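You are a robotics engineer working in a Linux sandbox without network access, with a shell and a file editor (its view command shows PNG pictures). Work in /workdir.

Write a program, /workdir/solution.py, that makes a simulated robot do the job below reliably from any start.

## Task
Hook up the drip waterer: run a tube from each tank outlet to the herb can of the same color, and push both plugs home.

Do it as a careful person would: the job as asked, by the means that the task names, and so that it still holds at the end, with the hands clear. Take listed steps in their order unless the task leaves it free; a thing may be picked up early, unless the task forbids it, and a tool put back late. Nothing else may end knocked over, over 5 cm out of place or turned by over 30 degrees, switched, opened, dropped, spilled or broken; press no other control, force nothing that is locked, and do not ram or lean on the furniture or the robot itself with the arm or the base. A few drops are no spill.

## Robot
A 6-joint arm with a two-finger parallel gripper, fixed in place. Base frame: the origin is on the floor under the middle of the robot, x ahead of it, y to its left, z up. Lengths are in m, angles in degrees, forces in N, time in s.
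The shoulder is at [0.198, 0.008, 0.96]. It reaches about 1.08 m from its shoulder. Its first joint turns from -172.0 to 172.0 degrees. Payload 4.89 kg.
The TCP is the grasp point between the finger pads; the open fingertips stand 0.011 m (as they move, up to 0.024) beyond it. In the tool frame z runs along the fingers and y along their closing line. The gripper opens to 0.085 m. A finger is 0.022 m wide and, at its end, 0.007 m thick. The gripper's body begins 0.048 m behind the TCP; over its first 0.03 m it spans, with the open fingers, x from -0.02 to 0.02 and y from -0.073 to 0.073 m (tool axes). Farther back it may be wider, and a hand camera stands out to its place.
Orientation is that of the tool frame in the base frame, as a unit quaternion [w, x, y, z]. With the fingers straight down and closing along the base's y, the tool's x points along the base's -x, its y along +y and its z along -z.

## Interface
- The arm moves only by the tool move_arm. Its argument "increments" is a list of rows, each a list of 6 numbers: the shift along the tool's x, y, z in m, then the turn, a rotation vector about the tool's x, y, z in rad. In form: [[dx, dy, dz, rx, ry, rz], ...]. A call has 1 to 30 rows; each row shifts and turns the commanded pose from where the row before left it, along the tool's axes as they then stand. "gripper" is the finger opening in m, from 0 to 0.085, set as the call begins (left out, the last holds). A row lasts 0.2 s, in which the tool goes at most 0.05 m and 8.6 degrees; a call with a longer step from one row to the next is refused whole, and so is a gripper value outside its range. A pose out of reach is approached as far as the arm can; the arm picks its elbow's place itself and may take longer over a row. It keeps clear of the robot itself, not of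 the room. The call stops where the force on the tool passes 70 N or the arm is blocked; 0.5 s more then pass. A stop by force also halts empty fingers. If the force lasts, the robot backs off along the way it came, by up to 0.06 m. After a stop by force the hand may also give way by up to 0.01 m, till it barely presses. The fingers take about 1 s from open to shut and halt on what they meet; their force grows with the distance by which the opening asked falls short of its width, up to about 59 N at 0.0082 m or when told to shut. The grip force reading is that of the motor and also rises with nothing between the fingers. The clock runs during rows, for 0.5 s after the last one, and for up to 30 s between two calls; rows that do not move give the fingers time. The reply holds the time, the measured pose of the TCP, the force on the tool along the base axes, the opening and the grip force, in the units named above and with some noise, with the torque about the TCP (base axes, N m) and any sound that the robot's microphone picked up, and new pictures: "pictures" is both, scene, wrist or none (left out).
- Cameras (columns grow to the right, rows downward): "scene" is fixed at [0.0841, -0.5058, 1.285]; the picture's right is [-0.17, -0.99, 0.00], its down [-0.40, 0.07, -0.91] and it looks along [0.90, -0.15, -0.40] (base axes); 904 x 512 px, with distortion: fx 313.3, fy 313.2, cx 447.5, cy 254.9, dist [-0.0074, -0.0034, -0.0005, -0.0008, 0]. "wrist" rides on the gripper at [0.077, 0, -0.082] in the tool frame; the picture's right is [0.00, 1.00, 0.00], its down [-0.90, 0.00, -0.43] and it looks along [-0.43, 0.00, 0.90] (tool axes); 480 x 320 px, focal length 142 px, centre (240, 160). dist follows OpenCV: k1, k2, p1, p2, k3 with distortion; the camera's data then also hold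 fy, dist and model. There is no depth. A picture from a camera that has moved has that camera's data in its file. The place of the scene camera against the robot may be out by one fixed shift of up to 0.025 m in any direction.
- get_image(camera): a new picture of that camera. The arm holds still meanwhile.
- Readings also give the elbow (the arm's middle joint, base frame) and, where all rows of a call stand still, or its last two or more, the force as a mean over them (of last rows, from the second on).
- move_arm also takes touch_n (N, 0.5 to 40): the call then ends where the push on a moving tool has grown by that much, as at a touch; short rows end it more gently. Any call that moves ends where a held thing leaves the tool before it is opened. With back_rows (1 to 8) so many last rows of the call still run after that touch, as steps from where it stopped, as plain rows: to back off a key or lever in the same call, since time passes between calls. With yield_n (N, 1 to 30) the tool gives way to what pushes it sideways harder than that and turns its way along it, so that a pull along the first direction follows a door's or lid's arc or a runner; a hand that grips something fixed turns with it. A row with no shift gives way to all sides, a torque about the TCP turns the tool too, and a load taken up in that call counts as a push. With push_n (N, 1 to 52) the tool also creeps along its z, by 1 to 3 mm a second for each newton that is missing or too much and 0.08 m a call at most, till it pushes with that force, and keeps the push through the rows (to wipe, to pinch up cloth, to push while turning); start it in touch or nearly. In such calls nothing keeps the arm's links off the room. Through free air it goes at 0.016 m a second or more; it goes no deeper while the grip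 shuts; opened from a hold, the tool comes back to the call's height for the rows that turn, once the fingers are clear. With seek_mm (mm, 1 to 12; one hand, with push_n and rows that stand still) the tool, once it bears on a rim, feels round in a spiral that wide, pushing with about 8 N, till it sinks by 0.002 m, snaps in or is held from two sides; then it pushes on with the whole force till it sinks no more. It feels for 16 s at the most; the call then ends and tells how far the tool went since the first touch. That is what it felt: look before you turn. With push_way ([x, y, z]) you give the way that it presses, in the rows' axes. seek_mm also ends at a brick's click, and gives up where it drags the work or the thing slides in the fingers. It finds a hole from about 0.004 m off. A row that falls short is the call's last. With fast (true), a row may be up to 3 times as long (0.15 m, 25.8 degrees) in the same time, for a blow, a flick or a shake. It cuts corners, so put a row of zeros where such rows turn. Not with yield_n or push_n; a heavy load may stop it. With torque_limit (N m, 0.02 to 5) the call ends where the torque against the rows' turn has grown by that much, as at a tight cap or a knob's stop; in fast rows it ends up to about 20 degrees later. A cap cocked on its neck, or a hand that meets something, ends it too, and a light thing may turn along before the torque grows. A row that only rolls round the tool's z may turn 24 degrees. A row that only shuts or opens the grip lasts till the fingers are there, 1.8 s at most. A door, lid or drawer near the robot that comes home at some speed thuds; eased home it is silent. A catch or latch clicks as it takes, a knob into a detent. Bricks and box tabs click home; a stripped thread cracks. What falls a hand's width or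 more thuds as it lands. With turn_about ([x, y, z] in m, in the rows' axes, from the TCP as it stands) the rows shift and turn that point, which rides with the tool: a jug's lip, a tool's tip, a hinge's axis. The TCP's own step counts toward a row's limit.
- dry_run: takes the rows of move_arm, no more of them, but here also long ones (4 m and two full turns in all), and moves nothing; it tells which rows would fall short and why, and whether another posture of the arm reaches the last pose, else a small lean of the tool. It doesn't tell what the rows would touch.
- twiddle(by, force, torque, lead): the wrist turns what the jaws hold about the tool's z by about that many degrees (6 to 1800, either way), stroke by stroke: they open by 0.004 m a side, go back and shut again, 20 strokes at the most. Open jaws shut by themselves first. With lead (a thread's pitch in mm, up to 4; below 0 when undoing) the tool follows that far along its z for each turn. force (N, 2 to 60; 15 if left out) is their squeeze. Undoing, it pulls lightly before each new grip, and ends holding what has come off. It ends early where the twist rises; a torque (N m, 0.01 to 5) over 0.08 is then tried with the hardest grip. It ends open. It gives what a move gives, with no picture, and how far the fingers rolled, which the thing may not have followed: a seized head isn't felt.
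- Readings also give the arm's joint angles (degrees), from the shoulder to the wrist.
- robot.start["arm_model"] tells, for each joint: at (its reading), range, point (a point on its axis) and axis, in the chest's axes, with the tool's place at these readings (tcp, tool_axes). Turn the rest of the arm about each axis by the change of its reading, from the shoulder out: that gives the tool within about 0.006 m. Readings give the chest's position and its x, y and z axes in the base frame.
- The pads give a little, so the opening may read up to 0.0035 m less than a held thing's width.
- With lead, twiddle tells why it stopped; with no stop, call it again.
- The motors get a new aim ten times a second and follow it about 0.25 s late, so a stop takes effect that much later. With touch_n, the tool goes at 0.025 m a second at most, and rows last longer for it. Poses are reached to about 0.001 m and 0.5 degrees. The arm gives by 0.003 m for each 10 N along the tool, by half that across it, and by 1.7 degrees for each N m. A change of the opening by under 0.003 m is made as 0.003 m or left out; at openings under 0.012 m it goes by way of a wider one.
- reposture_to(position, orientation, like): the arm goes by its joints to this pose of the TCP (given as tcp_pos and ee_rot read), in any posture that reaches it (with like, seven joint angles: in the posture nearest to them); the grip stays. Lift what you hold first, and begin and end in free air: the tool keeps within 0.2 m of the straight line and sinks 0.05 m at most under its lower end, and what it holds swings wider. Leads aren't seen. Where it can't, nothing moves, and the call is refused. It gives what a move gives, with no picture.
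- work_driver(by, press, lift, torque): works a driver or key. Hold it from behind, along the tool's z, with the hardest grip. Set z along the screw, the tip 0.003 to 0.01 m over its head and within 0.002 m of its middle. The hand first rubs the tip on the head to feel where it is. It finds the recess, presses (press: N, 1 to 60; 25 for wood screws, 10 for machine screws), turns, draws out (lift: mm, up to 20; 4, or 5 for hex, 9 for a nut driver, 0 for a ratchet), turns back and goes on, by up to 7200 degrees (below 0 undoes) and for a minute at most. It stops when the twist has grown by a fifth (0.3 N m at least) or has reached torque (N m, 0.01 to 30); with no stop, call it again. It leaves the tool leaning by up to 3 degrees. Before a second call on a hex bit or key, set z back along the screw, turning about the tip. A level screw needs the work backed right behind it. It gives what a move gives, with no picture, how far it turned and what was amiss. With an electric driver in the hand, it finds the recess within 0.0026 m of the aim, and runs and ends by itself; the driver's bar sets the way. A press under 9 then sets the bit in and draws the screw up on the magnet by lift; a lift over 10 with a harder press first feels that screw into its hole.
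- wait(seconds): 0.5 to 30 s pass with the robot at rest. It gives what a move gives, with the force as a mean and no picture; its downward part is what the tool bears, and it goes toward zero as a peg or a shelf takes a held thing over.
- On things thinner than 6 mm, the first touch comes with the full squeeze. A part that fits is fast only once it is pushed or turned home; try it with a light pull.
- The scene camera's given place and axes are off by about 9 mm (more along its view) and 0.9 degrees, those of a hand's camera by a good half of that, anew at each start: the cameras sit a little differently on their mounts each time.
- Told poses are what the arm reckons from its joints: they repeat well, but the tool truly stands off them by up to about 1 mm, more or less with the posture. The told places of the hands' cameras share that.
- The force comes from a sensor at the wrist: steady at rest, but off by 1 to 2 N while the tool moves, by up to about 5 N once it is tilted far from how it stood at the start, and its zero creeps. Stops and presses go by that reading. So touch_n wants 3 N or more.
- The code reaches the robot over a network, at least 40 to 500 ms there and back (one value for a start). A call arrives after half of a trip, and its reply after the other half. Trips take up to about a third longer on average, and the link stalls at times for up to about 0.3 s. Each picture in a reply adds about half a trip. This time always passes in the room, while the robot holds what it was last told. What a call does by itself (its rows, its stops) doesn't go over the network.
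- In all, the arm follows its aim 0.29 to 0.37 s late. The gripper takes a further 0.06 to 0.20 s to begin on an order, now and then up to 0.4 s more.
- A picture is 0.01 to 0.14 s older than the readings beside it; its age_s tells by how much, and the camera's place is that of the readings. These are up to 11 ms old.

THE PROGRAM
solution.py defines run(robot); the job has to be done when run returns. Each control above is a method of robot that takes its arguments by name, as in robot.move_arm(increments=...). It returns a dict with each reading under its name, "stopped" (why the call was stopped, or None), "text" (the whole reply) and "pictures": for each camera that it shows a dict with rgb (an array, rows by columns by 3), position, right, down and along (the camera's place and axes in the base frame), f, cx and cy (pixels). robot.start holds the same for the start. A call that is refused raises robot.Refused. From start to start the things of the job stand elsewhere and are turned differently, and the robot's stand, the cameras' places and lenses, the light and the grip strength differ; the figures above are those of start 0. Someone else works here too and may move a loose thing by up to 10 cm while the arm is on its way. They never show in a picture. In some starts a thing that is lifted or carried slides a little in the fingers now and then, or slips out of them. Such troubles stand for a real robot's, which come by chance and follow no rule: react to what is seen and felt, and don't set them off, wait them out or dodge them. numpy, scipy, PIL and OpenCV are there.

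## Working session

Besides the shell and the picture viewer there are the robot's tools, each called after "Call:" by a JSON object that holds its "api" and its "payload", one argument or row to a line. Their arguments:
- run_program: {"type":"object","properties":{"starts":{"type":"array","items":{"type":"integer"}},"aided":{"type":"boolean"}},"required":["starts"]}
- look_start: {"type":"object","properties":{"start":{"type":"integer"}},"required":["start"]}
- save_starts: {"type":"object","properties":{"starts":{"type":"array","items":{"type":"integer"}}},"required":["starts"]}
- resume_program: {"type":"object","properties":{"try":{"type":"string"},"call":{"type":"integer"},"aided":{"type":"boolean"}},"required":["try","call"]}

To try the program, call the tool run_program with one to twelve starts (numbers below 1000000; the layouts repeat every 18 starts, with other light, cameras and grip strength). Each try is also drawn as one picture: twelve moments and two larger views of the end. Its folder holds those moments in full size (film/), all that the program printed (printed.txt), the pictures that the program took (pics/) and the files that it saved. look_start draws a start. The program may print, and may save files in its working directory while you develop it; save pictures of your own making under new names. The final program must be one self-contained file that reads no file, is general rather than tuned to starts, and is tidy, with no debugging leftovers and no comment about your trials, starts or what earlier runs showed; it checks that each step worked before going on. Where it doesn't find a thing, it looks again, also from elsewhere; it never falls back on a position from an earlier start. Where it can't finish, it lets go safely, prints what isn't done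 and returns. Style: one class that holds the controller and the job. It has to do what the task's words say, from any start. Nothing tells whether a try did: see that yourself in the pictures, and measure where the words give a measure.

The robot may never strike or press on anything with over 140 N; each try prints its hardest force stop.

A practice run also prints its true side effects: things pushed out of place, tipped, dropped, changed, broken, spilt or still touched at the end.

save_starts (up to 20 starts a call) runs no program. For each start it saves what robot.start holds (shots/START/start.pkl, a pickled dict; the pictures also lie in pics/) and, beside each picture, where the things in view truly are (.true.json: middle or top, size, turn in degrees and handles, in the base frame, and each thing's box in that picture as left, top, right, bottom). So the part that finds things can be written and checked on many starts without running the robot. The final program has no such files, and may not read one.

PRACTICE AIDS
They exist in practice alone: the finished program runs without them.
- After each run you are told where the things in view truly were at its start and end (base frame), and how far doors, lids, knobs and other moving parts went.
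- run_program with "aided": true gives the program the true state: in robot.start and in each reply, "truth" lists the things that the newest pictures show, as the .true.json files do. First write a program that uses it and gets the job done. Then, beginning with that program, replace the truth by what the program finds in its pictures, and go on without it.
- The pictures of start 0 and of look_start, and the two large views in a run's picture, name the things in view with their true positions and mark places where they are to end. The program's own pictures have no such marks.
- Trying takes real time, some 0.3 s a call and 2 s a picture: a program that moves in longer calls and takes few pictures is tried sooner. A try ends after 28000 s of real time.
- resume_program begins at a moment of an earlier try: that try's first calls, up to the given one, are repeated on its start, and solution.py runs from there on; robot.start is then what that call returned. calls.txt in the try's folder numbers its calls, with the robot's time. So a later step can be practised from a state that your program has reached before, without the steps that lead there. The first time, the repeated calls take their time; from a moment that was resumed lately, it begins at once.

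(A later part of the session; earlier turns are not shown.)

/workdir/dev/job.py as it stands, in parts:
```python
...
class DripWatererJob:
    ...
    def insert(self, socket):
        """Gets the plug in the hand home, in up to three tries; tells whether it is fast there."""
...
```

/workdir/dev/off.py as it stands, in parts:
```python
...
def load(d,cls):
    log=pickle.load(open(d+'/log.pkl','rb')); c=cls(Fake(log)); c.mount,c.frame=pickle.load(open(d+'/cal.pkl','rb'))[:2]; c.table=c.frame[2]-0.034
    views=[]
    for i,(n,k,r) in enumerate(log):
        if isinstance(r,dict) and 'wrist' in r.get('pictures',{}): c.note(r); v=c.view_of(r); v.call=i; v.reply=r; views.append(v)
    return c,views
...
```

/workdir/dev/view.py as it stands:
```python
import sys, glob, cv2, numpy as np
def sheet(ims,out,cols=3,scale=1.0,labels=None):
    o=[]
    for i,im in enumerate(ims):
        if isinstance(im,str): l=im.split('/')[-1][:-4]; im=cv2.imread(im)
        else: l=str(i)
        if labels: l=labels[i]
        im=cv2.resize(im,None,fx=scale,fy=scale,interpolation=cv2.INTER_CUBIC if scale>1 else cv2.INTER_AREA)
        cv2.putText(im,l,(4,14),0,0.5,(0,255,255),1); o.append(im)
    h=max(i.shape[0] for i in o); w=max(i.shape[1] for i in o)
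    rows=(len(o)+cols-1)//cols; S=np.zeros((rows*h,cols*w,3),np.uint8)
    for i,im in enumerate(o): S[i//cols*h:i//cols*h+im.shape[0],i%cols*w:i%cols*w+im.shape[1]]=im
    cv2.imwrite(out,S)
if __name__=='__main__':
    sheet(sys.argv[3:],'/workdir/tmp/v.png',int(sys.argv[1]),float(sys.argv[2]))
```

Call:
{"api": "run_program", "payload": {
  "starts": [2000,2001,2002,2003,2004,2005,2006,2007,2008,2009,2010,2011],
  "aided": true
}}

```text
start 2000: the program ran to its end; ended at 2478 s after 736 calls; force stops 0; side effects: none; picture: runs/052_start2000/film.png
truly, at the start (base frame, m): drip tube middle [0.735, -0.123, 0.742]; tube plug middle [0.787, -0.217, 0.747], turned -162.0 degrees; tube plug middle [0.749, -0.229, 0.747], turned -162.0 degrees; drip tube middle [0.55, -0.234, 0.743]; tube plug middle [0.655, -0.254, 0.747], turned -111.0 degrees; tube plug middle [0.641, -0.291, 0.747], turned -111.0 degrees; drip tube middle [0.356, -0.27, 0.743]; tube plug middle [0.447, -0.326, 0.748], turned -132.0 degrees; tube plug middle [0.421, -0.356, 0.747], turned -132.0 degrees; drip tube middle [0.455, -0.324, 0.743]; tube plug middle [0.52, -0.41, 0.747], turned -153.0 degrees; tube plug middle [0.484, -0.428, 0.747], turned -153.0 degrees; drip tube middle [0.321, -0.401, 0.743]; tube plug middle [0.411, -0.459, 0.747], turned -134.0 degrees; tube plug middle [0.383, -0.488, 0.747], turned -134.0 degrees; drip tube middle [0.273, -0.501, 0.743]
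truly, at the end (base frame, m): drip tube middle [0.627, -0.296, 0.84]; tube plug middle [0.711, -0.376, 0.898], turned -135.0 degrees; tube plug middle [0.596, -0.351, 0.774], turned -135.0 degrees; drip tube middle [0.563, -0.405, 0.834]; tube plug middle [0.667, -0.422, 0.898], turned -136.0 degrees; tube plug middle [0.506, -0.442, 0.774], turned -135.0 degrees; drip tube middle [0.477, -0.431, 0.847]; tube plug middle [0.531, -0.557, 0.898], turned -136.0 degrees; tube plug middle [0.551, -0.396, 0.774], turned -134.0 degrees; drip tube middle [0.386, -0.518, 0.85]; tube plug middle [0.441, -0.648, 0.898], turned -136.0 degrees; tube plug middle [0.46, -0.487, 0.774], turned -134.0 degrees; drip tube middle [0.574, -0.347, 0.846]; tube plug middle [0.641, -0.306, 0.774], turned 46.0 degrees; tube plug middle [0.622, -0.467, 0.898], turned 46.0 degrees; drip tube middle [0.466, -0.47, 0.833]
All tubes are hooked up.

start 2001: the program ran to its end; ended at 1991 s after 678 calls; force stops 0; side effects: none; picture: runs/052_start2001/film.png
truly, at the start (base frame, m): drip tube middle [0.572, -0.274, 0.743]; tube plug middle [0.642, -0.355, 0.747], turned -150.0 degrees; tube plug middle [0.608, -0.375, 0.747], turned -150.0 degrees; drip tube middle [0.47, -0.283, 0.743]; tube plug middle [0.53, -0.372, 0.747], turned -156.0 degrees; tube plug middle [0.493, -0.388, 0.747], turned -156.0 degrees; drip tube middle [0.426, -0.414, 0.743]; tube plug middle [0.52, -0.464, 0.747], turned -128.0 degrees; tube plug middle [0.496, -0.496, 0.747], turned -128.0 degrees; drip tube middle [0.359, -0.457, 0.743]; tube plug middle [0.436, -0.532, 0.747], turned -145.0 degrees; tube plug middle [0.404, -0.555, 0.747], turned -145.0 degrees; drip tube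 middle [0.29, -0.492, 0.743]; tube plug middle [0.339, -0.588, 0.747], turned -164.0 degrees; tube plug middle [0.3, -0.599, 0.747], turned -164.0 degrees; drip tube middle [0.164, -0.605, 0.743]
truly, at the end (base frame, m): drip tube middle [0.497, -0.484, 0.839]; tube plug middle [0.551, -0.608, 0.898], turned -136.0 degrees; tube plug middle [0.57, -0.447, 0.774], turned -134.0 degrees; drip tube middle [0.557, -0.437, 0.839]; tube plug middle [0.641, -0.518, 0.898], turned -135.0 degrees; tube plug middle [0.525, -0.492, 0.774], turned -135.0 degrees; drip tube middle [0.417, -0.59, 0.836]; tube plug middle [0.461, -0.699, 0.898], turned -136.0 degrees; tube plug middle [0.48, -0.538, 0.774], turned -134.0 degrees; drip tube middle [0.28, -0.712, 0.854]; tube plug middle [0.415, -0.744, 0.898], turned 46.0 degrees; tube plug middle [0.299, -0.719, 0.774], turned 45.0 degrees; drip tube middle [0.475, -0.504, 0.84]; tube plug middle [0.435, -0.583, 0.774], turned -136.0 degrees; tube plug middle [0.596, -0.563, 0.898], turned -135.0 degrees; drip tube middle [0.31, -0.691, 0.836]
All tubes are hooked up.

start 2002: the program ran to its end; ended at 2320 s after 829 calls; force stops 0; side effects: none; picture: runs/052_start2002/film.png
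truly, at the start (base frame, m): drip tube middle [0.673, 0.21, 0.743]; tube plug middle [0.779, 0.196, 0.747], turned -108.0 degrees; tube plug middle [0.767, 0.158, 0.747], turned -108.0 degrees; drip tube middle [0.586, -0.007, 0.743]; tube plug middle [0.676, 0.051, 0.747], turned -68.0 degrees; tube plug middle [0.691, 0.014, 0.747], turned -68.0 degrees; drip tube middle [0.55, -0.111, 0.743]; tube plug middle [0.634, -0.044, 0.747], turned -63.0 degrees; tube plug middle [0.653, -0.08, 0.747], turned -63.0 degrees; drip tube middle [0.532, -0.196, 0.744]; tube plug middle [0.619, -0.134, 0.747], turned -64.0 degrees; tube plug middle [0.63, -0.157, 0.748], turned -58.0 degrees; drip tube middle [0.567, -0.221, 0.744]; tube plug middle [0.674, -0.218, 0.747], turned -99.0 degrees; tube plug middle [0.669, -0.254, 0.747], turned -98.0 degrees; drip tube middle [0.564, -0.349, 0.745]
truly, at the end (base frame, m): drip tube middle [0.703, -0.041, 0.839]; tube plug middle [0.82, -0.091, 0.898], turned -91.0 degrees; tube plug middle [0.72, 0.037, 0.774], turned -89.0 degrees; drip tube middle [0.702, 0.039, 0.84]; tube plug middle [0.82, 0.037, 0.898], turned -90.0 degrees; tube plug middle [0.719, -0.027, 0.774], turned -91.0 degrees; drip tube middle [0.705, -0.194, 0.818]; tube plug middle [0.719, -0.091, 0.774], turned -89.0 degrees; tube plug middle [0.82, -0.219, 0.898], turned -90.0 degrees; drip tube middle [0.701, -0.314, 0.855]; tube plug middle [0.72, -0.347, 0.774], turned -90.0 degrees; tube plug middle [0.82, -0.283, 0.898], turned -90.0 degrees; drip tube middle [0.704, -0.082, 0.845]; tube plug middle [0.72, -0.155, 0.774], turned -91.0 degrees; tube plug middle [0.82, -0.027, 0.898], turned -91.0 degrees; drip tube middle [0.705, -0.286, 0.843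]
All tubes are hooked up.

start 2003: the program ran to its end; ended at 2207 s after 674 calls; force stops 0; side effects: none; picture: runs/052_start2003/film.png
truly, at the start (base frame, m): drip tube middle [0.434, -0.285, 0.743]; tube plug middle [0.484, -0.38, 0.747], turned -163.0 degrees; tube plug middle [0.446, -0.392, 0.747], turned -163.0 degrees; drip tube middle [0.325, -0.366, 0.743]; tube plug middle [0.411, -0.43, 0.747], turned -137.0 degrees; tube plug middle [0.381, -0.458, 0.747], turned -137.0 degrees; drip tube middle [0.27, -0.397, 0.743]; tube plug middle [0.345, -0.482, 0.747], turned -149.0 degrees; tube plug middle [0.282, -0.504, 0.747], turned -159.0 degrees; drip tube middle [0.239, -0.505, 0.743]; tube plug middle [0.323, -0.571, 0.747], turned -138.0 degrees; tube plug middle [0.293, -0.599, 0.747], turned -140.0 degrees; drip tube middle [0.121, -0.53, 0.743]; tube plug middle [0.209, -0.591, 0.747], turned -136.0 degrees; tube plug middle [0.18, -0.619, 0.747], turned -136.0 degrees; drip tube middle [0.126, -0.633, 0.743]
truly, at the end (base frame, m): drip tube middle [0.389, -0.526, 0.834]; tube plug middle [0.445, -0.644, 0.897], turned -135.0 degrees; tube plug middle [0.464, -0.482, 0.774], turned -134.0 degrees; drip tube middle [0.296, -0.615, 0.838]; tube plug middle [0.354, -0.734, 0.898], turned -135.0 degrees; tube plug middle [0.374, -0.573, 0.774], turned -134.0 degrees; drip tube middle [0.393, -0.54, 0.829]; tube plug middle [0.49, -0.599, 0.898], turned -135.0 degrees; tube plug middle [0.329, -0.618, 0.774], turned -135.0 degrees; drip tube middle [0.219, -0.714, 0.834]; tube plug middle [0.264, -0.825, 0.898], turned -136.0 degrees; tube plug middle [0.283, -0.664, 0.774], turned -134.0 degrees; drip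 tube middle [0.474, -0.492, 0.814]; tube plug middle [0.419, -0.527, 0.774], turned -137.0 degrees; tube plug middle [0.535, -0.553, 0.898], turned -135.0 degrees; drip tube middle [0.222, -0.686, 0.82]
All tubes are hooked up.

start 2004: the program ran to its end; ended at 2185 s after 648 calls; force stops 0; side effects: none; picture: runs/052_start2004/film.png
truly, at the start (base frame, m): drip tube middle [0.69, -0.242, 0.743]; tube plug middle [0.783, -0.295, 0.747], turned -131.0 degrees; tube plug middle [0.757, -0.326, 0.747], turned -131.0 degrees; drip tube middle [0.556, -0.265, 0.743]; tube plug middle [0.625, -0.347, 0.747], turned -151.0 degrees; tube plug middle [0.589, -0.367, 0.747], turned -151.0 degrees; drip tube middle [0.497, -0.344, 0.743]; tube plug middle [0.577, -0.415, 0.747], turned -142.0 degrees; tube plug middle [0.546, -0.44, 0.747], turned -142.0 degrees; drip tube middle [0.436, -0.405, 0.743]; tube plug middle [0.508, -0.484, 0.747], turned -149.0 degrees; tube plug middle [0.474, -0.505, 0.747], turned -149.0 degrees; drip tube middle [0.325, -0.416, 0.743]; tube plug middle [0.386, -0.504, 0.747], turned -156.0 degrees; tube plug middle [0.349, -0.52, 0.747], turned -156.0 degrees; drip tube middle [0.304, -0.515, 0.743]
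truly, at the end (base frame, m): drip tube middle [0.629, -0.363, 0.839]; tube plug middle [0.712, -0.448, 0.898], turned -135.0 degrees; tube plug middle [0.596, -0.422, 0.774], turned -136.0 degrees; drip tube middle [0.473, -0.507, 0.84]; tube plug middle [0.531, -0.628, 0.898], turned -136.0 degrees; tube plug middle [0.55, -0.467, 0.774], turned -134.0 degrees; drip tube middle [0.569, -0.433, 0.836]; tube plug middle [0.667, -0.493, 0.898], turned -135.0 degrees; tube plug middle [0.505, -0.512, 0.774], turned -135.0 degrees; drip tube middle [0.396, -0.609, 0.836]; tube plug middle [0.441, -0.719, 0.898], turned -136.0 degrees; tube plug middle [0.46, -0.558, 0.774], turned -134.0 degrees; drip tube middle [0.398, -0.595, 0.838]; tube plug middle [0.37, -0.648, 0.774], turned -135.0 degrees; tube plug middle [0.486, -0.673, 0.897], turned -136.0 degrees; drip tube middle [0.45, -0.528, 0.845]
All tubes are hooked up.

start 2005: the program ran to its end; ended at 1756 s after 605 calls; force stops 0; side effects: none; picture: runs/052_start2005/film.png
truly, at the start (base frame, m): drip tube middle [0.528, -0.038, 0.743]; tube plug middle [0.627, -0.079, 0.747], turned -124.0 degrees; tube plug middle [0.605, -0.113, 0.747], turned -124.0 degrees; drip tube middle [0.539, -0.203, 0.743]; tube plug middle [0.643, -0.175, 0.747], turned -85.0 degrees; tube plug middle [0.646, -0.215, 0.747], turned -85.0 degrees; drip tube middle [0.484, -0.294, 0.743]; tube plug middle [0.573, -0.234, 0.747], turned -67.0 degrees; tube plug middle [0.589, -0.271, 0.747], turned -67.0 degrees; drip tube middle [0.474, -0.38, 0.744]; tube plug middle [0.568, -0.333, 0.747], turned -74.0 degrees; tube plug middle [0.58, -0.362, 0.748], turned -71.0 degrees; drip tube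 middle [0.519, -0.415, 0.744]; tube plug middle [0.628, -0.435, 0.747], turned -108.0 degrees; tube plug middle [0.605, -0.474, 0.747], turned -111.0 degrees; drip tube middle [0.542, -0.56, 0.743]
truly, at the end (base frame, m): drip tube middle [0.654, -0.158, 0.832]; tube plug middle [0.77, -0.163, 0.898], turned -90.0 degrees; tube plug middle [0.67, -0.227, 0.774], turned -90.0 degrees; drip tube middle [0.667, -0.467, 0.842]; tube plug middle [0.77, -0.547, 0.898], turned 90.0 degrees; tube plug middle [0.67, -0.419, 0.774], turned 90.0 degrees; drip tube middle [0.661, -0.373, 0.835]; tube plug middle [0.77, -0.419, 0.898], turned -91.0 degrees; tube plug middle [0.67, -0.291, 0.774], turned -89.0 degrees; drip tube middle [0.641, -0.244, 0.843]; tube plug middle [0.77, -0.291, 0.898], turned -90.0 degrees; tube plug middle [0.67, -0.163, 0.774], turned -89.0 degrees; drip tube middle [0.643, -0.274, 0.841]; tube plug middle [0.67, -0.355, 0.774], turned -91.0 degrees; tube plug middle [0.77, -0.227, 0.898], turned -89.0 degrees; drip tube middle [0.64, -0.404, 0.845]
All tubes are hooked up.

start 2006: the program ran to its end; ended at 1817 s after 557 calls; force stops 0; side effects: none; picture: runs/052_start2006/film.png
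truly, at the start (base frame, m): drip tube middle [0.611, 0.136, 0.743]; tube plug middle [0.718, 0.121, 0.747], turned -109.0 degrees; tube plug middle [0.705, 0.083, 0.747], turned -109.0 degrees; drip tube middle [0.528, 0.048, 0.743]; tube plug middle [0.635, 0.046, 0.747], turned -101.0 degrees; tube plug middle [0.628, 0.007, 0.747], turned -101.0 degrees; drip tube middle [0.53, -0.095, 0.743]; tube plug middle [0.628, -0.052, 0.747], turned -77.0 degrees; tube plug middle [0.638, -0.091, 0.747], turned -77.0 degrees; drip tube middle [0.592, -0.175, 0.743]; tube plug middle [0.694, -0.14, 0.747], turned -82.0 degrees; tube plug middle [0.699, -0.18, 0.747], turned -82.0 degrees; drip tube middle [0.567, -0.239, 0.743]; tube plug middle [0.674, -0.237, 0.747], turned -100.0 degrees; tube plug middle [0.667, -0.277, 0.747], turned -100.0 degrees; drip tube middle [0.666, -0.408, 0.743]
truly, at the end (base frame, m): drip tube middle [0.704, -0.045, 0.838]; tube plug middle [0.82, -0.091, 0.898], turned -91.0 degrees; tube plug middle [0.72, 0.037, 0.774], turned -89.0 degrees; drip tube middle [0.704, 0.035, 0.84]; tube plug middle [0.819, 0.037, 0.898], turned -90.0 degrees; tube plug middle [0.72, -0.027, 0.774], turned -90.0 degrees; drip tube middle [0.698, -0.3, 0.857]; tube plug middle [0.82, -0.283, 0.898], turned 90.0 degrees; tube plug middle [0.719, -0.347, 0.774], turned 89.0 degrees; drip tube middle [0.711, -0.193, 0.829]; tube plug middle [0.72, -0.091, 0.774], turned -90.0 degrees; tube plug middle [0.82, -0.219, 0.898], turned -90.0 degrees; drip tube middle [0.713, -0.277, 0.858]; tube plug middle [0.719, -0.219, 0.774], turned 91.0 degrees; tube plug middle [0.819, -0.347, 0.897], turned 88.0 degrees; drip tube middle [0.711, -0.194, 0.832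]
All tubes are hooked up.

start 2007: the program ran to its end; ended at 1925 s after 609 calls; force stops 0; side effects: none; picture: runs/052_start2007/film.png
truly, at the start (base frame, m): drip tube middle [0.032, 0.841, 0.743]; tube plug middle [0.134, 0.874, 0.747], turned -83.0 degrees; tube plug middle [0.139, 0.834, 0.747], turned -83.0 degrees; drip tube middle [0.102, 0.694, 0.743]; tube plug middle [0.186, 0.76, 0.747], turned -63.0 degrees; tube plug middle [0.205, 0.725, 0.747], turned -63.0 degrees; drip tube middle [0.148, 0.628, 0.743]; tube plug middle [0.237, 0.688, 0.747], turned -67.0 degrees; tube plug middle [0.253, 0.651, 0.747], turned -67.0 degrees; drip tube middle [0.256, 0.568, 0.743]; tube plug middle [0.325, 0.65, 0.747], turned -51.0 degrees; tube plug middle [0.351, 0.62, 0.747], turned -51.0 degrees; drip tube middle [0.311, 0.478, 0.743]; tube plug middle [0.385, 0.556, 0.747], turned -54.0 degrees; tube plug middle [0.409, 0.523, 0.747], turned -54.0 degrees; drip tube middle [0.421, 0.417, 0.743]
truly, at the end (base frame, m): drip tube middle [0.275, 0.713, 0.844]; tube plug middle [0.396, 0.763, 0.898], turned -46.0 degrees; tube plug middle [0.236, 0.782, 0.774], turned -44.0 degrees; drip tube middle [0.222, 0.771, 0.837]; tube plug middle [0.306, 0.853, 0.898], turned -45.0 degrees; tube plug middle [0.281, 0.737, 0.774], turned -45.0 degrees; drip tube middle [0.457, 0.534, 0.846]; tube plug middle [0.507, 0.511, 0.774], turned -45.0 degrees; tube plug middle [0.533, 0.627, 0.898], turned -44.0 degrees; drip tube middle [0.283, 0.69, 0.822]; tube plug middle [0.352, 0.808, 0.898], turned -45.0 degrees; tube plug middle [0.371, 0.647, 0.774], turned -46.0 degrees; drip tube middle [0.391, 0.613, 0.832]; tube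 plug middle [0.326, 0.692, 0.774], turned -45.0 degrees; tube plug middle [0.487, 0.672, 0.898], turned -45.0 degrees; drip tube middle [0.477, 0.52, 0.837]
All tubes are hooked up.

start 2008: the program ran to its end; ended at 3084 s after 1093 calls; force stops 0; side effects: dr tube2 a on the floor; dr tube2 b on the floor; picture: runs/052_start2008/film.png
truly, at the start (base frame, m): drip tube middle [0.535, 0.448, 0.743]; tube plug middle [0.636, 0.483, 0.747], turned -81.0 degrees; tube plug middle [0.642, 0.444, 0.747], turned -81.0 degrees; drip tube middle [0.528, 0.373, 0.743]; tube plug middle [0.631, 0.404, 0.747], turned -84.0 degrees; tube plug middle [0.635, 0.364, 0.747], turned -84.0 degrees; drip tube middle [0.547, 0.264, 0.744]; tube plug middle [0.638, 0.323, 0.748], turned -68.0 degrees; tube plug middle [0.654, 0.281, 0.748], turned -68.0 degrees; drip tube middle [0.588, 0.254, 0.745]; tube plug middle [0.696, 0.232, 0.747], turned -113.0 degrees; tube plug middle [0.668, 0.18, 0.747], turned -122.0 degrees; drip tube middle [0.556, 0.169, 0.743]; tube plug middle [0.654, 0.126, 0.747], turned -125.0 degrees; tube plug middle [0.631, 0.093, 0.747], turned -125.0 degrees; drip tube middle [0.527, -0.015, 0.743]
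truly, at the end (base frame, m): drip tube middle [0.692, 0.177, 0.842]; tube plug middle [0.82, 0.131, 0.898], turned -91.0 degrees; tube plug middle [0.72, 0.259, 0.774], turned -89.0 degrees; drip tube middle [0.703, 0.294, 0.83]; tube plug middle [0.82, 0.323, 0.898], turned -90.0 degrees; tube plug middle [0.72, 0.195, 0.774], turned -90.0 degrees; drip tube middle [0.267, 0.28, 0.005]; tube plug middle [0.364, 0.251, 0.008], turned -107.0 degrees; tube plug middle [0.371, 0.318, 0.008], turned -70.0 degrees; drip tube middle [0.704, 0.386, 0.84]; tube plug middle [0.72, 0.323, 0.774], turned -91.0 degrees; tube plug middle [0.82, 0.387, 0.898], turned -90.0 degrees; drip tube middle [0.686, 0.04, 0.827]; tube plug middle [0.72, 0.131, 0.774], turned -89.0 degrees; tube plug middle [0.82, 0.003, 0.897], turned -90.0 degrees; drip tube middle [0.71, 0.15, 0.838]
Not done: cans [1], counted from the left, are not hooked up.

start 2009: the program ran to its end; ended at 1783 s after 624 calls; force stops 0; side effects: none; picture: runs/052_start2009/film.png
truly, at the start (base frame, m): drip tube middle [0.659, 0.286, 0.743]; tube plug middle [0.743, 0.353, 0.747], turned -62.0 degrees; tube plug middle [0.762, 0.317, 0.747], turned -62.0 degrees; drip tube middle [0.583, 0.174, 0.743]; tube plug middle [0.687, 0.201, 0.747], turned -86.0 degrees; tube plug middle [0.69, 0.162, 0.747], turned -86.0 degrees; drip tube middle [0.566, 0.093, 0.743]; tube plug middle [0.672, 0.112, 0.747], turned -91.0 degrees; tube plug middle [0.671, 0.072, 0.747], turned -91.0 degrees; drip tube middle [0.597, -0.029, 0.743]; tube plug middle [0.701, 0.0, 0.747], turned -85.0 degrees; tube plug middle [0.704, -0.04, 0.747], turned -85.0 degrees; drip tube middle [0.565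, -0.095, 0.743]; tube plug middle [0.671, -0.084, 0.747], turned -94.0 degrees; tube plug middle [0.668, -0.124, 0.747], turned -94.0 degrees; drip tube middle [0.574, -0.179, 0.743]
truly, at the end (base frame, m): drip tube middle [0.693, 0.106, 0.842]; tube plug middle [0.82, 0.059, 0.898], turned -91.0 degrees; tube plug middle [0.72, 0.187, 0.774], turned -89.0 degrees; drip tube middle [0.702, 0.188, 0.837]; tube plug middle [0.82, 0.187, 0.898], turned -90.0 degrees; tube plug middle [0.72, 0.123, 0.774], turned -91.0 degrees; drip tube middle [0.711, -0.022, 0.835]; tube plug middle [0.82, -0.069, 0.898], turned -91.0 degrees; tube plug middle [0.72, 0.059, 0.774], turned -89.0 degrees; drip tube middle [0.705, -0.173, 0.839]; tube plug middle [0.82, -0.197, 0.898], turned 90.0 degrees; tube plug middle [0.72, -0.069, 0.774], turned 91.0 degrees; drip tube middle [0.691, 0.074, 0.845]; tube plug middle [0.72, -0.005, 0.774], turned -90.0 degrees; tube plug middle [0.819, 0.123, 0.898], turned -91.0 degrees; drip tube middle [0.689, -0.065, 0.853]
All tubes are hooked up.

start 2010: the program ran to its end; ended at 2203 s after 787 calls; force stops 0; side effects: none; picture: runs/052_start2010/film.png
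truly, at the start (base frame, m): drip tube middle [0.284, 0.442, 0.744]; tube plug middle [0.37, 0.511, 0.747], turned -61.0 degrees; tube plug middle [0.393, 0.451, 0.748], turned -75.0 degrees; drip tube middle [0.381, 0.458, 0.743]; tube plug middle [0.452, 0.534, 0.747], turned -58.0 degrees; tube plug middle [0.486, 0.499, 0.747], turned -59.0 degrees; drip tube middle [0.485, 0.353, 0.746]; tube plug middle [0.526, 0.451, 0.747], turned 160.0 degrees; tube plug middle [0.545, 0.433, 0.749], turned 135.0 degrees; drip tube middle [0.51, 0.353, 0.749]; tube plug middle [0.595, 0.406, 0.748], turned 131.0 degrees; tube plug middle [0.614, 0.374, 0.747], turned 95.0 degrees; drip tube middle [0.61, 0.186, 0.743]; tube plug middle [0.657, 0.282, 0.747], turned -37.0 degrees; tube plug middle [0.689, 0.26, 0.747], turned -38.0 degrees; drip tube middle [0.594, 0.122, 0.745]
truly, at the end (base frame, m): drip tube middle [0.558, 0.412, 0.831]; tube plug middle [0.68, 0.48, 0.898], turned 135.0 degrees; tube plug middle [0.518, 0.5, 0.774], turned -45.0 degrees; drip tube middle [0.575, 0.427, 0.833]; tube plug middle [0.634, 0.525, 0.898], turned -45.0 degrees; tube plug middle [0.654, 0.364, 0.774], turned -45.0 degrees; drip tube middle [0.74, 0.241, 0.847]; tube plug middle [0.699, 0.318, 0.774], turned 136.0 degrees; tube plug middle [0.861, 0.299, 0.898], turned 136.0 degrees; drip tube middle [0.684, 0.333, 0.821]; tube plug middle [0.725, 0.435, 0.898], turned 136.0 degrees; tube plug middle [0.744, 0.273, 0.774], turned 136.0 degrees; drip tube middle [0.515, 0.488, 0.859]; tube plug middle [0.589, 0.57, 0.898], turned 136.0 degrees; tube plug middle [0.563, 0.454, 0.774], turned -45.0 degrees; drip tube middle [0.648, 0.322, 0.84]
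All tubes are hooked up.

start 2011: the program ran to its end; ended at 2323 s after 864 calls; force stops 0; side effects: none; picture: runs/052_start2011/film.png
truly, at the start (base frame, m): drip tube middle [0.142, 0.361, 0.743]; tube plug middle [0.094, 0.457, 0.747], turned 16.0 degrees; tube plug middle [0.132, 0.468, 0.747], turned 16.0 degrees; drip tube middle [0.144, 0.492, 0.743]; tube plug middle [0.073, 0.576, 0.747], turned 13.0 degrees; tube plug middle [0.112, 0.585, 0.747], turned 13.0 degrees; drip tube middle [0.237, 0.578, 0.743]; tube plug middle [0.145, 0.634, 0.747], turned 48.0 degrees; tube plug middle [0.172, 0.664, 0.747], turned 48.0 degrees; drip tube middle [0.34, 0.582, 0.743]; tube plug middle [0.26, 0.654, 0.747], turned 38.0 degrees; tube plug middle [0.292, 0.678, 0.747], turned 38.0 degrees; drip tube middle [0.438, 0.68, 0.743]; tube plug middle [0.334, 0.706, 0.747], turned 66.0 degrees; tube plug middle [0.35, 0.742, 0.747], turned 66.0 degrees; drip tube middle [0.355, 0.71, 0.744]
truly, at the end (base frame, m): drip tube middle [0.076, 0.574, 0.836]; tube plug middle [-0.005, 0.66, 0.898], turned 45.0 degrees; tube plug middle [0.111, 0.634, 0.774], turned 44.0 degrees; drip tube middle [0.226, 0.734, 0.827]; tube plug middle [0.157, 0.68, 0.774], turned 46.0 degrees; drip tube middle [0.14, 0.644, 0.835]; tube plug middle [0.04, 0.705, 0.898], turned 45.0 degrees; tube plug middle [0.202, 0.725, 0.774], turned 45.0 degrees; drip tube middle [0.15, 0.624, 0.826]; tube plug middle [0.066, 0.589, 0.774], turned 46.0 degrees; tube plug middle [0.086, 0.75, 0.898], turned 45.0 degrees; drip tube middle [0.254, 0.738, 0.841]; tube plug middle [0.292, 0.815, 0.774], turned 44.0 degrees; tube plug middle [0.131, 0.795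, 0.898], turned 45.0 degrees; drip tube middle [0.306, 0.789, 0.835]; tube plug middle [0.337, 0.86, 0.774], turned -135.0 degrees
All tubes are hooked up.
```

```bash
cd /workdir; cp keep/final_v9.py solution.py; for d in runs/052_*; do echo -n "$(basename $d): forced $(grep -c FORCED $d/out.txt) pull $(grep -c '\] PULL' $d/out.txt) lanes $(grep -c '\] lane' $d/out.txt) overhang $(grep -c 'overhang' $d/out.txt) unplug $(grep -c '\] unplug' $d/out.txt) failed $(grep -c FAILED $d/out.txt) "; python3 - $d <<'EOF'
import pickle,sys
L=pickle.load(open(sys.argv[1]+'/log.pkl','rb'))
print([(i,r.get('heard')[:14]) for i,(n,k,r) in enumerate(L) if r.get('heard') and 'snap' not in r['heard']])
EOF
done; grep -E "FORCED|PULL|lane|START|FINISH|FAILED|overhang|unplug|STOPPED|drag|\] look" runs/052_start2008/out.txt | cut -c1-150 | awk -F'[][]' '$2>380 && $2<720'
```

```text
052_start2000: forced 3 pull 1 lanes 4 overhang 0 unplug 0 failed 1 []
052_start2001: forced 3 pull 2 lanes 5 overhang 0 unplug 0 failed 0 []
052_start2002: forced 3 pull 2 lanes 5 overhang 2 unplug 1 failed 0 [(368, 'pop'), (705, 'thud')]
052_start2003: forced 3 pull 0 lanes 2 overhang 1 unplug 0 failed 1 []
052_start2004: forced 3 pull 0 lanes 3 overhang 0 unplug 0 failed 0 []
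052_start2005: forced 3 pull 0 lanes 3 overhang 0 unplug 0 failed 0 []
052_start2006: forced 3 pull 0 lanes 3 overhang 0 unplug 0 failed 0 [(249, 'thud')]
052_start2007: forced 3 pull 0 lanes 3 overhang 1 unplug 0 failed 0 [(256, 'thud')]
052_start2008: forced 2 pull 2 lanes 4 overhang 1 unplug 1 failed 1 [(271, 'pop'), (438, 'thud, thud')]
052_start2009: forced 3 pull 0 lanes 3 overhang 1 unplug 0 failed 0 []
052_start2010: forced 3 pull 1 lanes 3 overhang 1 unplug 0 failed 0 []
052_start2011: forced 3 pull 3 lanes 4 overhang 1 unplug 0 failed 2 []
[402] look 9 costs [20. 13. 18. 12. 13.] doubt [0. 0. 0. 0. 0.] top [0.035 0.006 0.009 0.006 0.008] under [((-0.05), (-0.08)), ((-0.05), (-0.08)), ((-
[402] FINISH 4 [-0.223  0.282] 0.0002 under 0
[429] look 8 costs [13. 18. 13. 13.] doubt [0. 0. 0. 0.] top [0.006 0.009 0.006 0.008] under [((-0.05), (-0.08)), ((-0.05), (-0.08)), ((-0.08), (-0.05
[429] FORCED 6 1.1781
[438] lane [-0.14  0.08] [-0.14  0.38] 4.5483
[443] STOPPED [-0.14   0.379  0.013  1.571  0.     0.   ] [-1.2 -0.7  0.2] stopped in row 5: the force on the tool changed by as much a
[454] look 6 costs [13. 13. 26.] doubt [0. 0. 0.] top [0.006 0.006 0.008] under []
[465] look 6 costs [11. 11. 26.] doubt [0. 0. 0.] top [0.006 0.006 0.019] under []
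[473] look 6 costs [13. 12. 26.] doubt [0. 0. 0.] top [0.006 0.006 0.012] under []
[484] look 6 costs [11. 11. 28.] doubt [0. 0. 0.] top [0.006 0.006 0.019] under []
[484] START 3 3.0783 under 0
[514] look 5 costs [21. 12. 24.] doubt [0. 0. 0.] top [0.033 0.006 0.008] under []
[525] look 5 costs [21. 11. 27.] doubt [0. 0. 0.] top [0.033 0.006 0.017] under []
[525] FINISH 3 [-0.147 -0.154] 0.0003 under 0
[554] look 5 costs [12. 24.] doubt [0. 0.] top [0.006 0.008] under []
[565] look 4 costs [12. 28.] doubt [0. 0.] top [0.006 0.018] under []
[565] START 2 3.1385 under 0
[609] look 4 costs [20. 24.] doubt [0. 0.] top [0.034 0.008] under []
[620] look 3 costs [19. 27.] doubt [0. 0.] top [0.04  0.018] under []
[620] FINISH 2 [-0.153 -0.22 ] 0.0002 under 0
[651] look 3 costs [24.] doubt [0.] top [0.012] under []
[662] look 2 costs [26.] doubt [0.] top [0.019] under []
[662] FORCED 10 0.3546
[671] lane [-0.14  0.08] [-0.14  0.38] 3.8386
[688] look 3 costs [32.] doubt [0.] top [0.018] under [((-0.02), (-0.02))]
[699] look 2 costs [33.] doubt [0.] top [0.022] under []
[699] START 1 5.489 under 0
```

```bash
cd /workdir && D=runs/052_start2008; awk -F'[][]' '$2>=429 && $2<445' $D/out.txt | cut -c1-170; python3 - <<'EOF'
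import pickle,sys,numpy as np
sys.path.insert(0,'/workdir/dev')
for d,rng in (('052_start2008',range(432,444)),('052_start2006',range(243,253)),('052_start2007',range(250,259)),('052_start2002',range(699,708))):
    L=pickle.load(open(f'/workdir/runs/{d}/log.pkl','rb')); print(d)
    for i in rng:
        n,k,r=L[i]; print(' ',i,len(k['increments']),np.round(r['tcp_pos'],3),r['finger_gap'],r['force'],r.get('heard'),(r['stopped'] or '')[:20])
EOF
for s in 2002 2003 2007 2008 2009 2010 2011; do echo == $s; grep -A5 "overhang" runs/052_start$s/out.txt | grep -E "overhang|hold|gap|FAILED|STOPPED|FINISH|unplug" | cut -c1-110; done; python3 dev/view.py 3 1 $D/map_429.png $D/map_454.png $D/map_688.png
```

```text
[429] look 8 costs [13. 18. 13. 13.] doubt [0. 0. 0. 0.] top [0.006 0.009 0.006 0.008] under [((-0.05), (-0.08)), ((-0.05), (-0.08)), ((-0.08), (-0.05)), ((-0.08), (-0.05
[429] FORCED 6 1.1781
[429] pick [-0.036 -0.049] 0.0075 [14.667 15.     0.   ] 0.03 1.1781
[434]  gap 0.0148 [-0.33 -0.24  0.34]
[438] lane [-0.14  0.08] [-0.14  0.38] 4.5483
[443] STOPPED [-0.14   0.379  0.013  1.571  0.     0.   ] [-1.2 -0.7  0.2] stopped in row 5: the force on the tool changed by as much a
052_start2008
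  432 1 [0.686 0.247 0.785] 0.0304 [-0.5, -0.9, 0.4] None 
  433 5 [0.685 0.246 0.767] 0.0304 [-0.4, -0.2, 0.2] None 
  434 4 [0.685 0.246 0.767] 0.0148 [-0.2, -0.3, 0.3] None 
  435 7 [0.685 0.247 0.797] 0.0148 [-0.4, -1.1, -0.4] None 
  436 7 [0.618 0.246 0.798] 0.0148 [-0.1, -0.6, 0.0] None 
  437 30 [0.521 0.245 0.992] 0.0148 [-0.5, -0.4, -1.6] None 
  438 30 [0.495 0.246 1.228] 0.0148 [-0.3, -0.7, -0.3] thud, thud 
  439 28 [0.592 0.119 1.178] 0.0148 [-0.6, -0.9, 0.2] None 
  440 30 [ 0.592 -0.095  0.953] 0.0148 [-0.6, -0.2, 0.0] None 
  441 16 [ 0.592 -0.181  0.798] 0.0148 [-0.5, -0.4, 0.1] None 
  442 1 [ 0.591 -0.182  0.784] 0.0148 [-0.6, -0.8, 0.4] None 
  443 5 [ 0.591 -0.18   0.77 ] 0.0148 [-1.2, -0.7, 0.2] None stopped in row 5: th
052_start2006
  243 6 [ 0.571 -0.084  0.869] 0.0265 [-0.7, -0.4, -0.9] None 
  244 6 [0.572 0.056 0.87 ] 0.0265 [0.0, -0.7, 0.0] None 
  245 6 [0.528 0.196 0.887] 0.0265 [0.2, 0.3, -0.7] None 
  246 8 [0.724 0.206 0.908] 0.0265 [-0.5, 0.1, 0.2] None 
  247 16 [0.564 0.205 0.908] 0.0265 [-0.3, 0.1, -0.2] None 
  248 2 [0.564 0.206 0.909] 0.026 [-0.9, 0.0, -0.7] None 
  249 21 [ 0.574 -0.423  0.909] 0.0304 [-1.5, 0.7, 0.4] thud 
  250 9 [ 0.632 -0.424  0.802] 0.0304 [-1.3, -0.6, 0.1] None 
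  251 1 [ 0.631 -0.424  0.785] 0.0304 [-0.8, -0.7, 0.0] None 
  252 5 [ 0.632 -0.423  0.767] 0.0304 [-1.3, -0.3, 0.0] None 
052_start2007
  250 13 [0.198 0.507 0.933] 0.0301 [0.0, -0.2, 0.3] None 
  251 9 [0.199 0.508 0.802] 0.0301 [-0.3, 0.1, 0.2] None 
  252 1 [0.199 0.508 0.786] 0.0301 [-0.7, -0.1, 0.7] None 
  253 5 [0.2   0.507 0.768] 0.0301 [-0.7, -0.2, 0.7] None 
  254 4 [0.2   0.507 0.768] 0.0148 [-0.7, -0.2, 0.7] None 
  255 7 [0.199 0.507 0.798] 0.0148 [-0.3, -0.3, 0.0] None 
  256 25 [0.349 0.622 0.794] 0.0148 [-1.7, -0.4, 0.2] thud 
  257 3 [0.349 0.622 0.795] 0.0148 [-1.5, -0.4, 0.0] None 
  258 4 [0.352 0.625 0.794] 0.0148 [-1.9, -0.5, 0.0] None 
052_start2002
  699 1 [ 0.59  -0.131  1.105] 0.0033 [-0.3, 0.4, 0.1] None 
  700 30 [0.588 0.082 0.867] 0.0033 [-0.2, 0.4, 0.8] None 
  701 7 [0.589 0.114 0.797] 0.0033 [-0.1, 0.1, 0.7] None 
  702 1 [0.589 0.114 0.784] 0.0033 [-0.6, 0.0, 0.3] None 
  703 5 [0.588 0.113 0.766] 0.0033 [0.2, 0.2, 1.0] None 
  704 4 [0.588 0.113 0.766] 0.0264 [0.2, 0.5, 0.8] None 
  705 3 [0.589 0.113 0.8  ] 0.0264 [0.1, 0.0, 0.1] thud 
  706 9 [0.508 0.113 0.801] 0.0264 [0.3, 0.2, 0.4] None 
  707 5 [0.508 0.113 0.907] 0.0264 [-0.2, 0.3, -0.1] None 
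== 2002
[341] overhang? [-0.183 -0.11   0.01 ] 0.1007 17.8868
[360] FINISH 3 None None under 0
[360] overhang? [-0.183 -0.11   0.01 ] 0.1004 17.4744
[360] unplug 3
[366]  seated gap 0.0149
[369] STOPPED [-0.083 -0.002  0.034  0.     0.314  0.   ] [ 2.3  4.2 -0.4] stopped in row 5: the force on the 
[370] STOPPED [-0.086 -0.003  0.037  0.     0.314  0.   ] [ 3.1  5.2 -0.3] stopped in row 2: the force on the 
== 2003
[608] overhang? [-0.238  0.19   0.02 ] 0.0438 11.5877
[608] hold [-0.223  0.196  0.014  0.348  0.     0.   ] 0.218 0.9348 0.018
[613]  gap 0.0016
[628] FINISH 6 [-0.163 -0.072] 0.0001 under 0
== 2007
[311] overhang? [-0.238  0.001  0.02 ] 0.0457 12.0445
[311] hold [-0.223  0.008  0.016  0.363  0.     0.   ] 0.218 1.0163 0.018
[316]  gap 0.0016
[332] FINISH 3 [-0.265 -0.153] 0.0002 under 0
== 2008
[263] overhang? [-0.148  0.081  0.028] 0.1358 24.6633
[263] unplug 4
[269]  seated gap 0.0148
[272] STOPPED [-0.069  0.066  0.034  0.     0.314  0.   ] [ 3.2 -3.4  0.7] stopped in row 4: the force on the 
[273] STOPPED [-0.07   0.067  0.036  0.     0.314  0.   ] [ 3.9 -3.7 -0.4] stopped in row 2: the force on the 
== 2009
[477] overhang? [-0.238  0.126  0.02 ] 0.046 14.6408
[477] hold [-0.223  0.118  0.016 -0.435  0.     0.   ] 0.218 1.0235 0.018
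[482]  gap 0.0023
[497] FINISH 5 [-0.197 -0.105] 0.0033 under 0
== 2010
[575] overhang? [-0.238 -0.124  0.024] 0.0453 11.9726
[575] hold [-0.223 -0.118  0.02   0.322  0.     0.   ] 0.218 1.1722 0.018
[580]  gap 0.0026
[587] STOPPED [-0.197 -0.019  0.046 -1.92   0.     0.   ] [0.  0.1 0. ] stopped in row 4: the force on the too
[589] STOPPED [-0.196 -0.02   0.046 -1.988  0.     0.   ] [1.2 4.7 0.1] stopped in row 3: the force on the too
== 2011
[351] overhang? [-0.141 -0.355  0.022] 0.0483 20.1088
[351] hold [-0.129 -0.344  0.018  0.787  0.     0.   ] 0.218 1.1387 0.018
[356]  gap 0.0025
[358] STOPPED [-0.167 -0.092  0.054 -1.737  0.     0.   ] [-0.2 -0.6 -0.5] out of reach
[359] STOPPED [-0.164 -0.093  0.038 -1.737  0.     0.   ] [-0.1 -0.6 -0.4] out of reach
[360] STOPPED [-0.165 -0.092  0.016 -1.737  0.     0.   ] [ 0.1 -0.5 -0.7] out of reach
```

View /workdir/tmp/v.png

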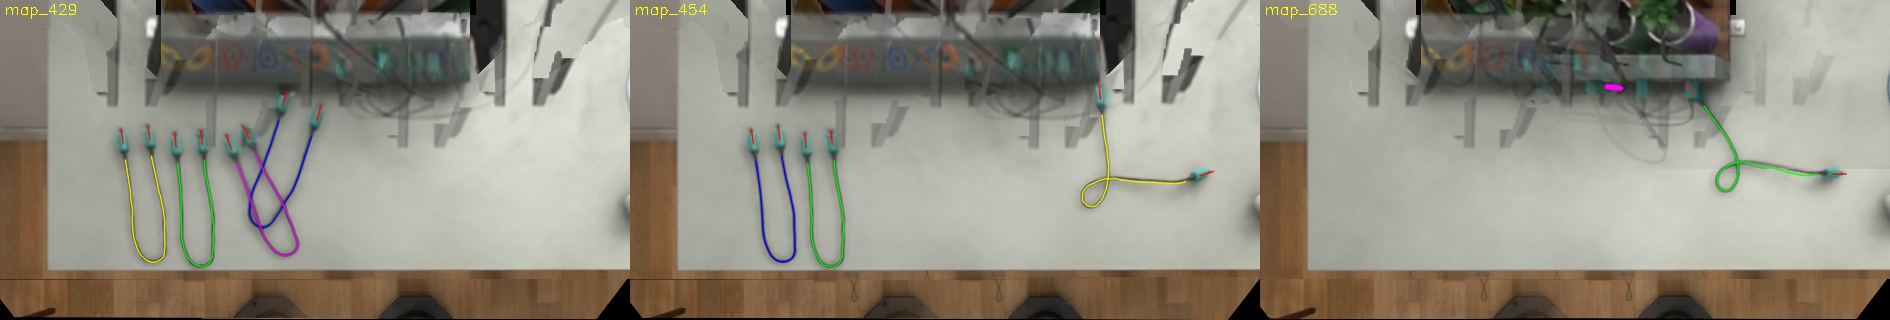

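```bash
cd /workdir && python3 - <<'EOF'
import pickle,sys,numpy as np
L=pickle.load(open('/workdir/runs/052_start2011/log.pkl','rb'))
for i in (358,359):
    r=L[i][2]; print(i,[(k,r[k]) for k in r if k.startswith('out of reach') or k.startswith('joint')])
EOF
sed -n 179,218p solution.py; awk -F'[][]' '$2>=200 && $2<300' runs/052_start2008/out.txt | grep -vE "push|seek|before" | cut -c1-135 | head -40; awk -F'[][]' '$2>=368 && $2<400' runs/052_start2002/out.txt | cut -c1-110; ls runs/052_start2008/map_2[3-9]*; python3 dev/view.py 2 1.3 runs/052_start2002/map_341.png runs/052_start2002/map_360.png $(ls runs/052_start2008/map_2[3-6]*.png | tail -4)
```

```text
358 [('joint angles', [57.8, 27.5, 0.0, 108.8, 136.3, 90.2, -175.1]), ('out of reach, approached as far as the arm can', 'row 25 (row 25: joint 6 at its end (1 is at the shoulder); short by 0.005 m and 3.0 degrees)'), ("joints allow a turn about the tool's z of", [350.0, 0.0])]
359 [('joint angles', [58.0, 29.3, 0.0, 109.3, 138.5, 90.2, -175.3]), ('out of reach, approached as far as the arm can', 'row 1 (row 1: joint 6 at its end (1 is at the shoulder); short by 0.009 m and 1.0 degrees)'), ("joints allow a turn about the tool's z of", [350.0, 0.0])]
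    def posture(self, pos, axes):
        """The first joint's angle for this tool pose, and the arm's leeway: of its length, or from the mast."""
        arm = self.arm
        wrist = pos - arm.hand * axes[:, 2] - arm.base
        pan = np.arctan2(wrist[1], wrist[0]) - np.arcsin(min(arm.offset / np.hypot(*wrist[:2]), 1.0))
        outward, normal = self.heading(pan), self.heading(pan + np.pi / 2)
        link = np.cross(axes[:, 2], normal)
        stretch = wrist - arm.offset * normal - arm.wrist * link / np.linalg.norm(link)
        length, reach = np.linalg.norm(stretch), stretch @ outward
        fold = np.arccos(min((arm.upper ** 2 + length ** 2 - arm.fore ** 2) / (2 * arm.upper * length), 1.0))
        elbow = arm.upper * np.cos(np.arctan2(stretch[2], reach) + fold)
        out, aside = np.array([outward[:2], normal[:2]]) @ (MAST - arm.base[:2])
        return pan, min(arm.upper + arm.fore - length,
                        np.hypot(out - elbow, aside - np.clip(aside, 0, arm.offset)) - ELBOW_ROOM,
                        np.hypot(out - np.clip(out, elbow, reach), aside) - ELBOW_ROOM,
                        np.hypot(out - reach, aside) - WRIST_ROOM)

    def leeway(self, pose):
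        return self.posture(*self.tool_at(pose))[1]

    def turn_range(self, pose):
        """Between which headings the wrist can turn the hand at this place."""
        pan, _ = self.posture(*self.tool_at(pose))
        return self.wrap(self.frame[3] - pan) + rad([-160, 160])

    def reachable(self, pose, spare=0.012):
        least, most = self.turn_range(pose)
        return self.leeway(pose) > spare and least < pose[TURN] < most

    def within_reach(self, pose, spare=0.012):
        """The pose, shifted level as far as it takes for the arm to reach it."""
        pose = np.array(pose, float)
        for _ in range(30):
            leeway = self.leeway(pose)
            if leeway > spare:
                break
            slope = np.array([self.leeway(pose + 0.001 * step) - leeway for step in np.eye(6)[:2]])
            pose[:2] += 0.01 * slope / max(np.linalg.norm(slope), 1e-9)
        return pose

[214]   pull 0.0 None None
[216] LEFT in the socket?
[222]  seated gap 0.0
[224] FAILED to plug in 13 0.0281
[233] look 8 costs [13. 12. 12. 17.] doubt [0.  0.  0.1 0.1] top [0.006 0.006 0.008 0.008] under [((-0.08), (-0.05)), ((-0.08), (-0.05)
[244] look 8 costs [12. 12. 11. 17.] doubt [0.  0.  0.1 0.1] top [0.006 0.006 0.008 0.009] under [((-0.08), (-0.05)), ((-0.08), (-0.05)
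[252] look 8 costs [13. 17. 12. 13.] doubt [0. 0. 0. 0.] top [0.006 0.009 0.007 0.008] under [((-0.05), (-0.08)), ((-0.05), (-0.08)), (
[263] look 8 costs [11. 12. 16. 11.] doubt [0. 0. 0. 0.] top [0.006 0.006 0.009 0.008] under [((-0.05), (-0.08)), ((-0.05), (-0.08)), (
[263] FINISH 4 None None under 0
[263] overhang? [-0.148  0.081  0.028] 0.1358 24.6633
[263] unplug 4
[269]  seated gap 0.0148
[271]   pull 0.0148 pop None
[272] STOPPED [-0.069  0.066  0.034  0.     0.314  0.   ] [ 3.2 -3.4  0.7] stopped in row 4: the force on the tool changed by as much a
[273] STOPPED [-0.07   0.067  0.036  0.     0.314  0.   ] [ 3.9 -3.7 -0.4] stopped in row 2: the force on the tool changed by as much a
[275] STOPPED [-0.073  0.07   0.038  0.     0.296  0.   ] [ 6.  -5.1 -0.9] stopped in row 2: the force on the tool changed by as much a
[277] STOPPED [-0.074  0.07   0.035  0.     0.296  0.   ] [ 6.  -5.1 -1.1] stopped in row 2: the force on the tool changed by as much a
[279] STOPPED [-0.078  0.073  0.038  0.     0.296  0.   ] [ 9.2 -5.8 -2.3] stopped in row 1: the force on the tool changed by as much a
[284] STOPPED [-0.081  0.073  0.043  0.     0.296  0.   ] [ 6.9 -3.8 -2.6] stopped in row 2: the force on the tool changed by as much a
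[285] UNHOOK 0 0.0 [0.726 0.863 0.274]
[287] STOPPED [-0.069  0.074  0.067  0.     0.296  0.   ] [ 2.6 -2.6 -2.9] stopped in row 2: the force on the tool changed by as much a
[288] UNHOOK 1 0.0 [0.305 0.304 0.154]
[290] STOPPED [-0.073  0.075  0.091  0.     0.296  0.   ] [ 2.5 -2.5 -2.9] stopped in row 4: the force on the tool changed by as much a
[291] UNHOOK 2 0.0 [0.359 0.243 0.1  ]
[368]   pull 0.0149 pop None
[369] STOPPED [-0.083 -0.002  0.034  0.     0.314  0.   ] [ 2.3  4.2 -0.4] stopped in row 5: the force on the 
[370] STOPPED [-0.086 -0.003  0.037  0.     0.314  0.   ] [ 3.1  5.2 -0.3] stopped in row 2: the force on the 
[372] STOPPED [-0.086 -0.003  0.036  0.     0.314  0.   ] [3.7 5.5 0. ] stopped in row 2: the force on the too
[374] STOPPED [-0.092 -0.008  0.041  0.     0.295  0.   ] [ 6.2  6.3 -0.7] stopped in row 3: the force on the 
[376] STOPPED [-0.099 -0.012  0.043  0.     0.295  0.   ] [ 8.9  7.2 -1.4] stopped in row 2: the force on the 
[378] STOPPED [-0.097 -0.014  0.023  0.     0.295  0.   ] [4.8 4.3 1.1] stopped in row 4: the force on the too
[389] look 7 costs [ 9. 16. 10.] doubt [0. 0. 0.] top [0.007 0.008 0.007] under [((0.19), (0.19)), ((0.19), (0
runs/052_start2008/map_233.png
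runs/052_start2008/map_244.png
runs/052_start2008/map_252.png
runs/052_start2008/map_263.png
```

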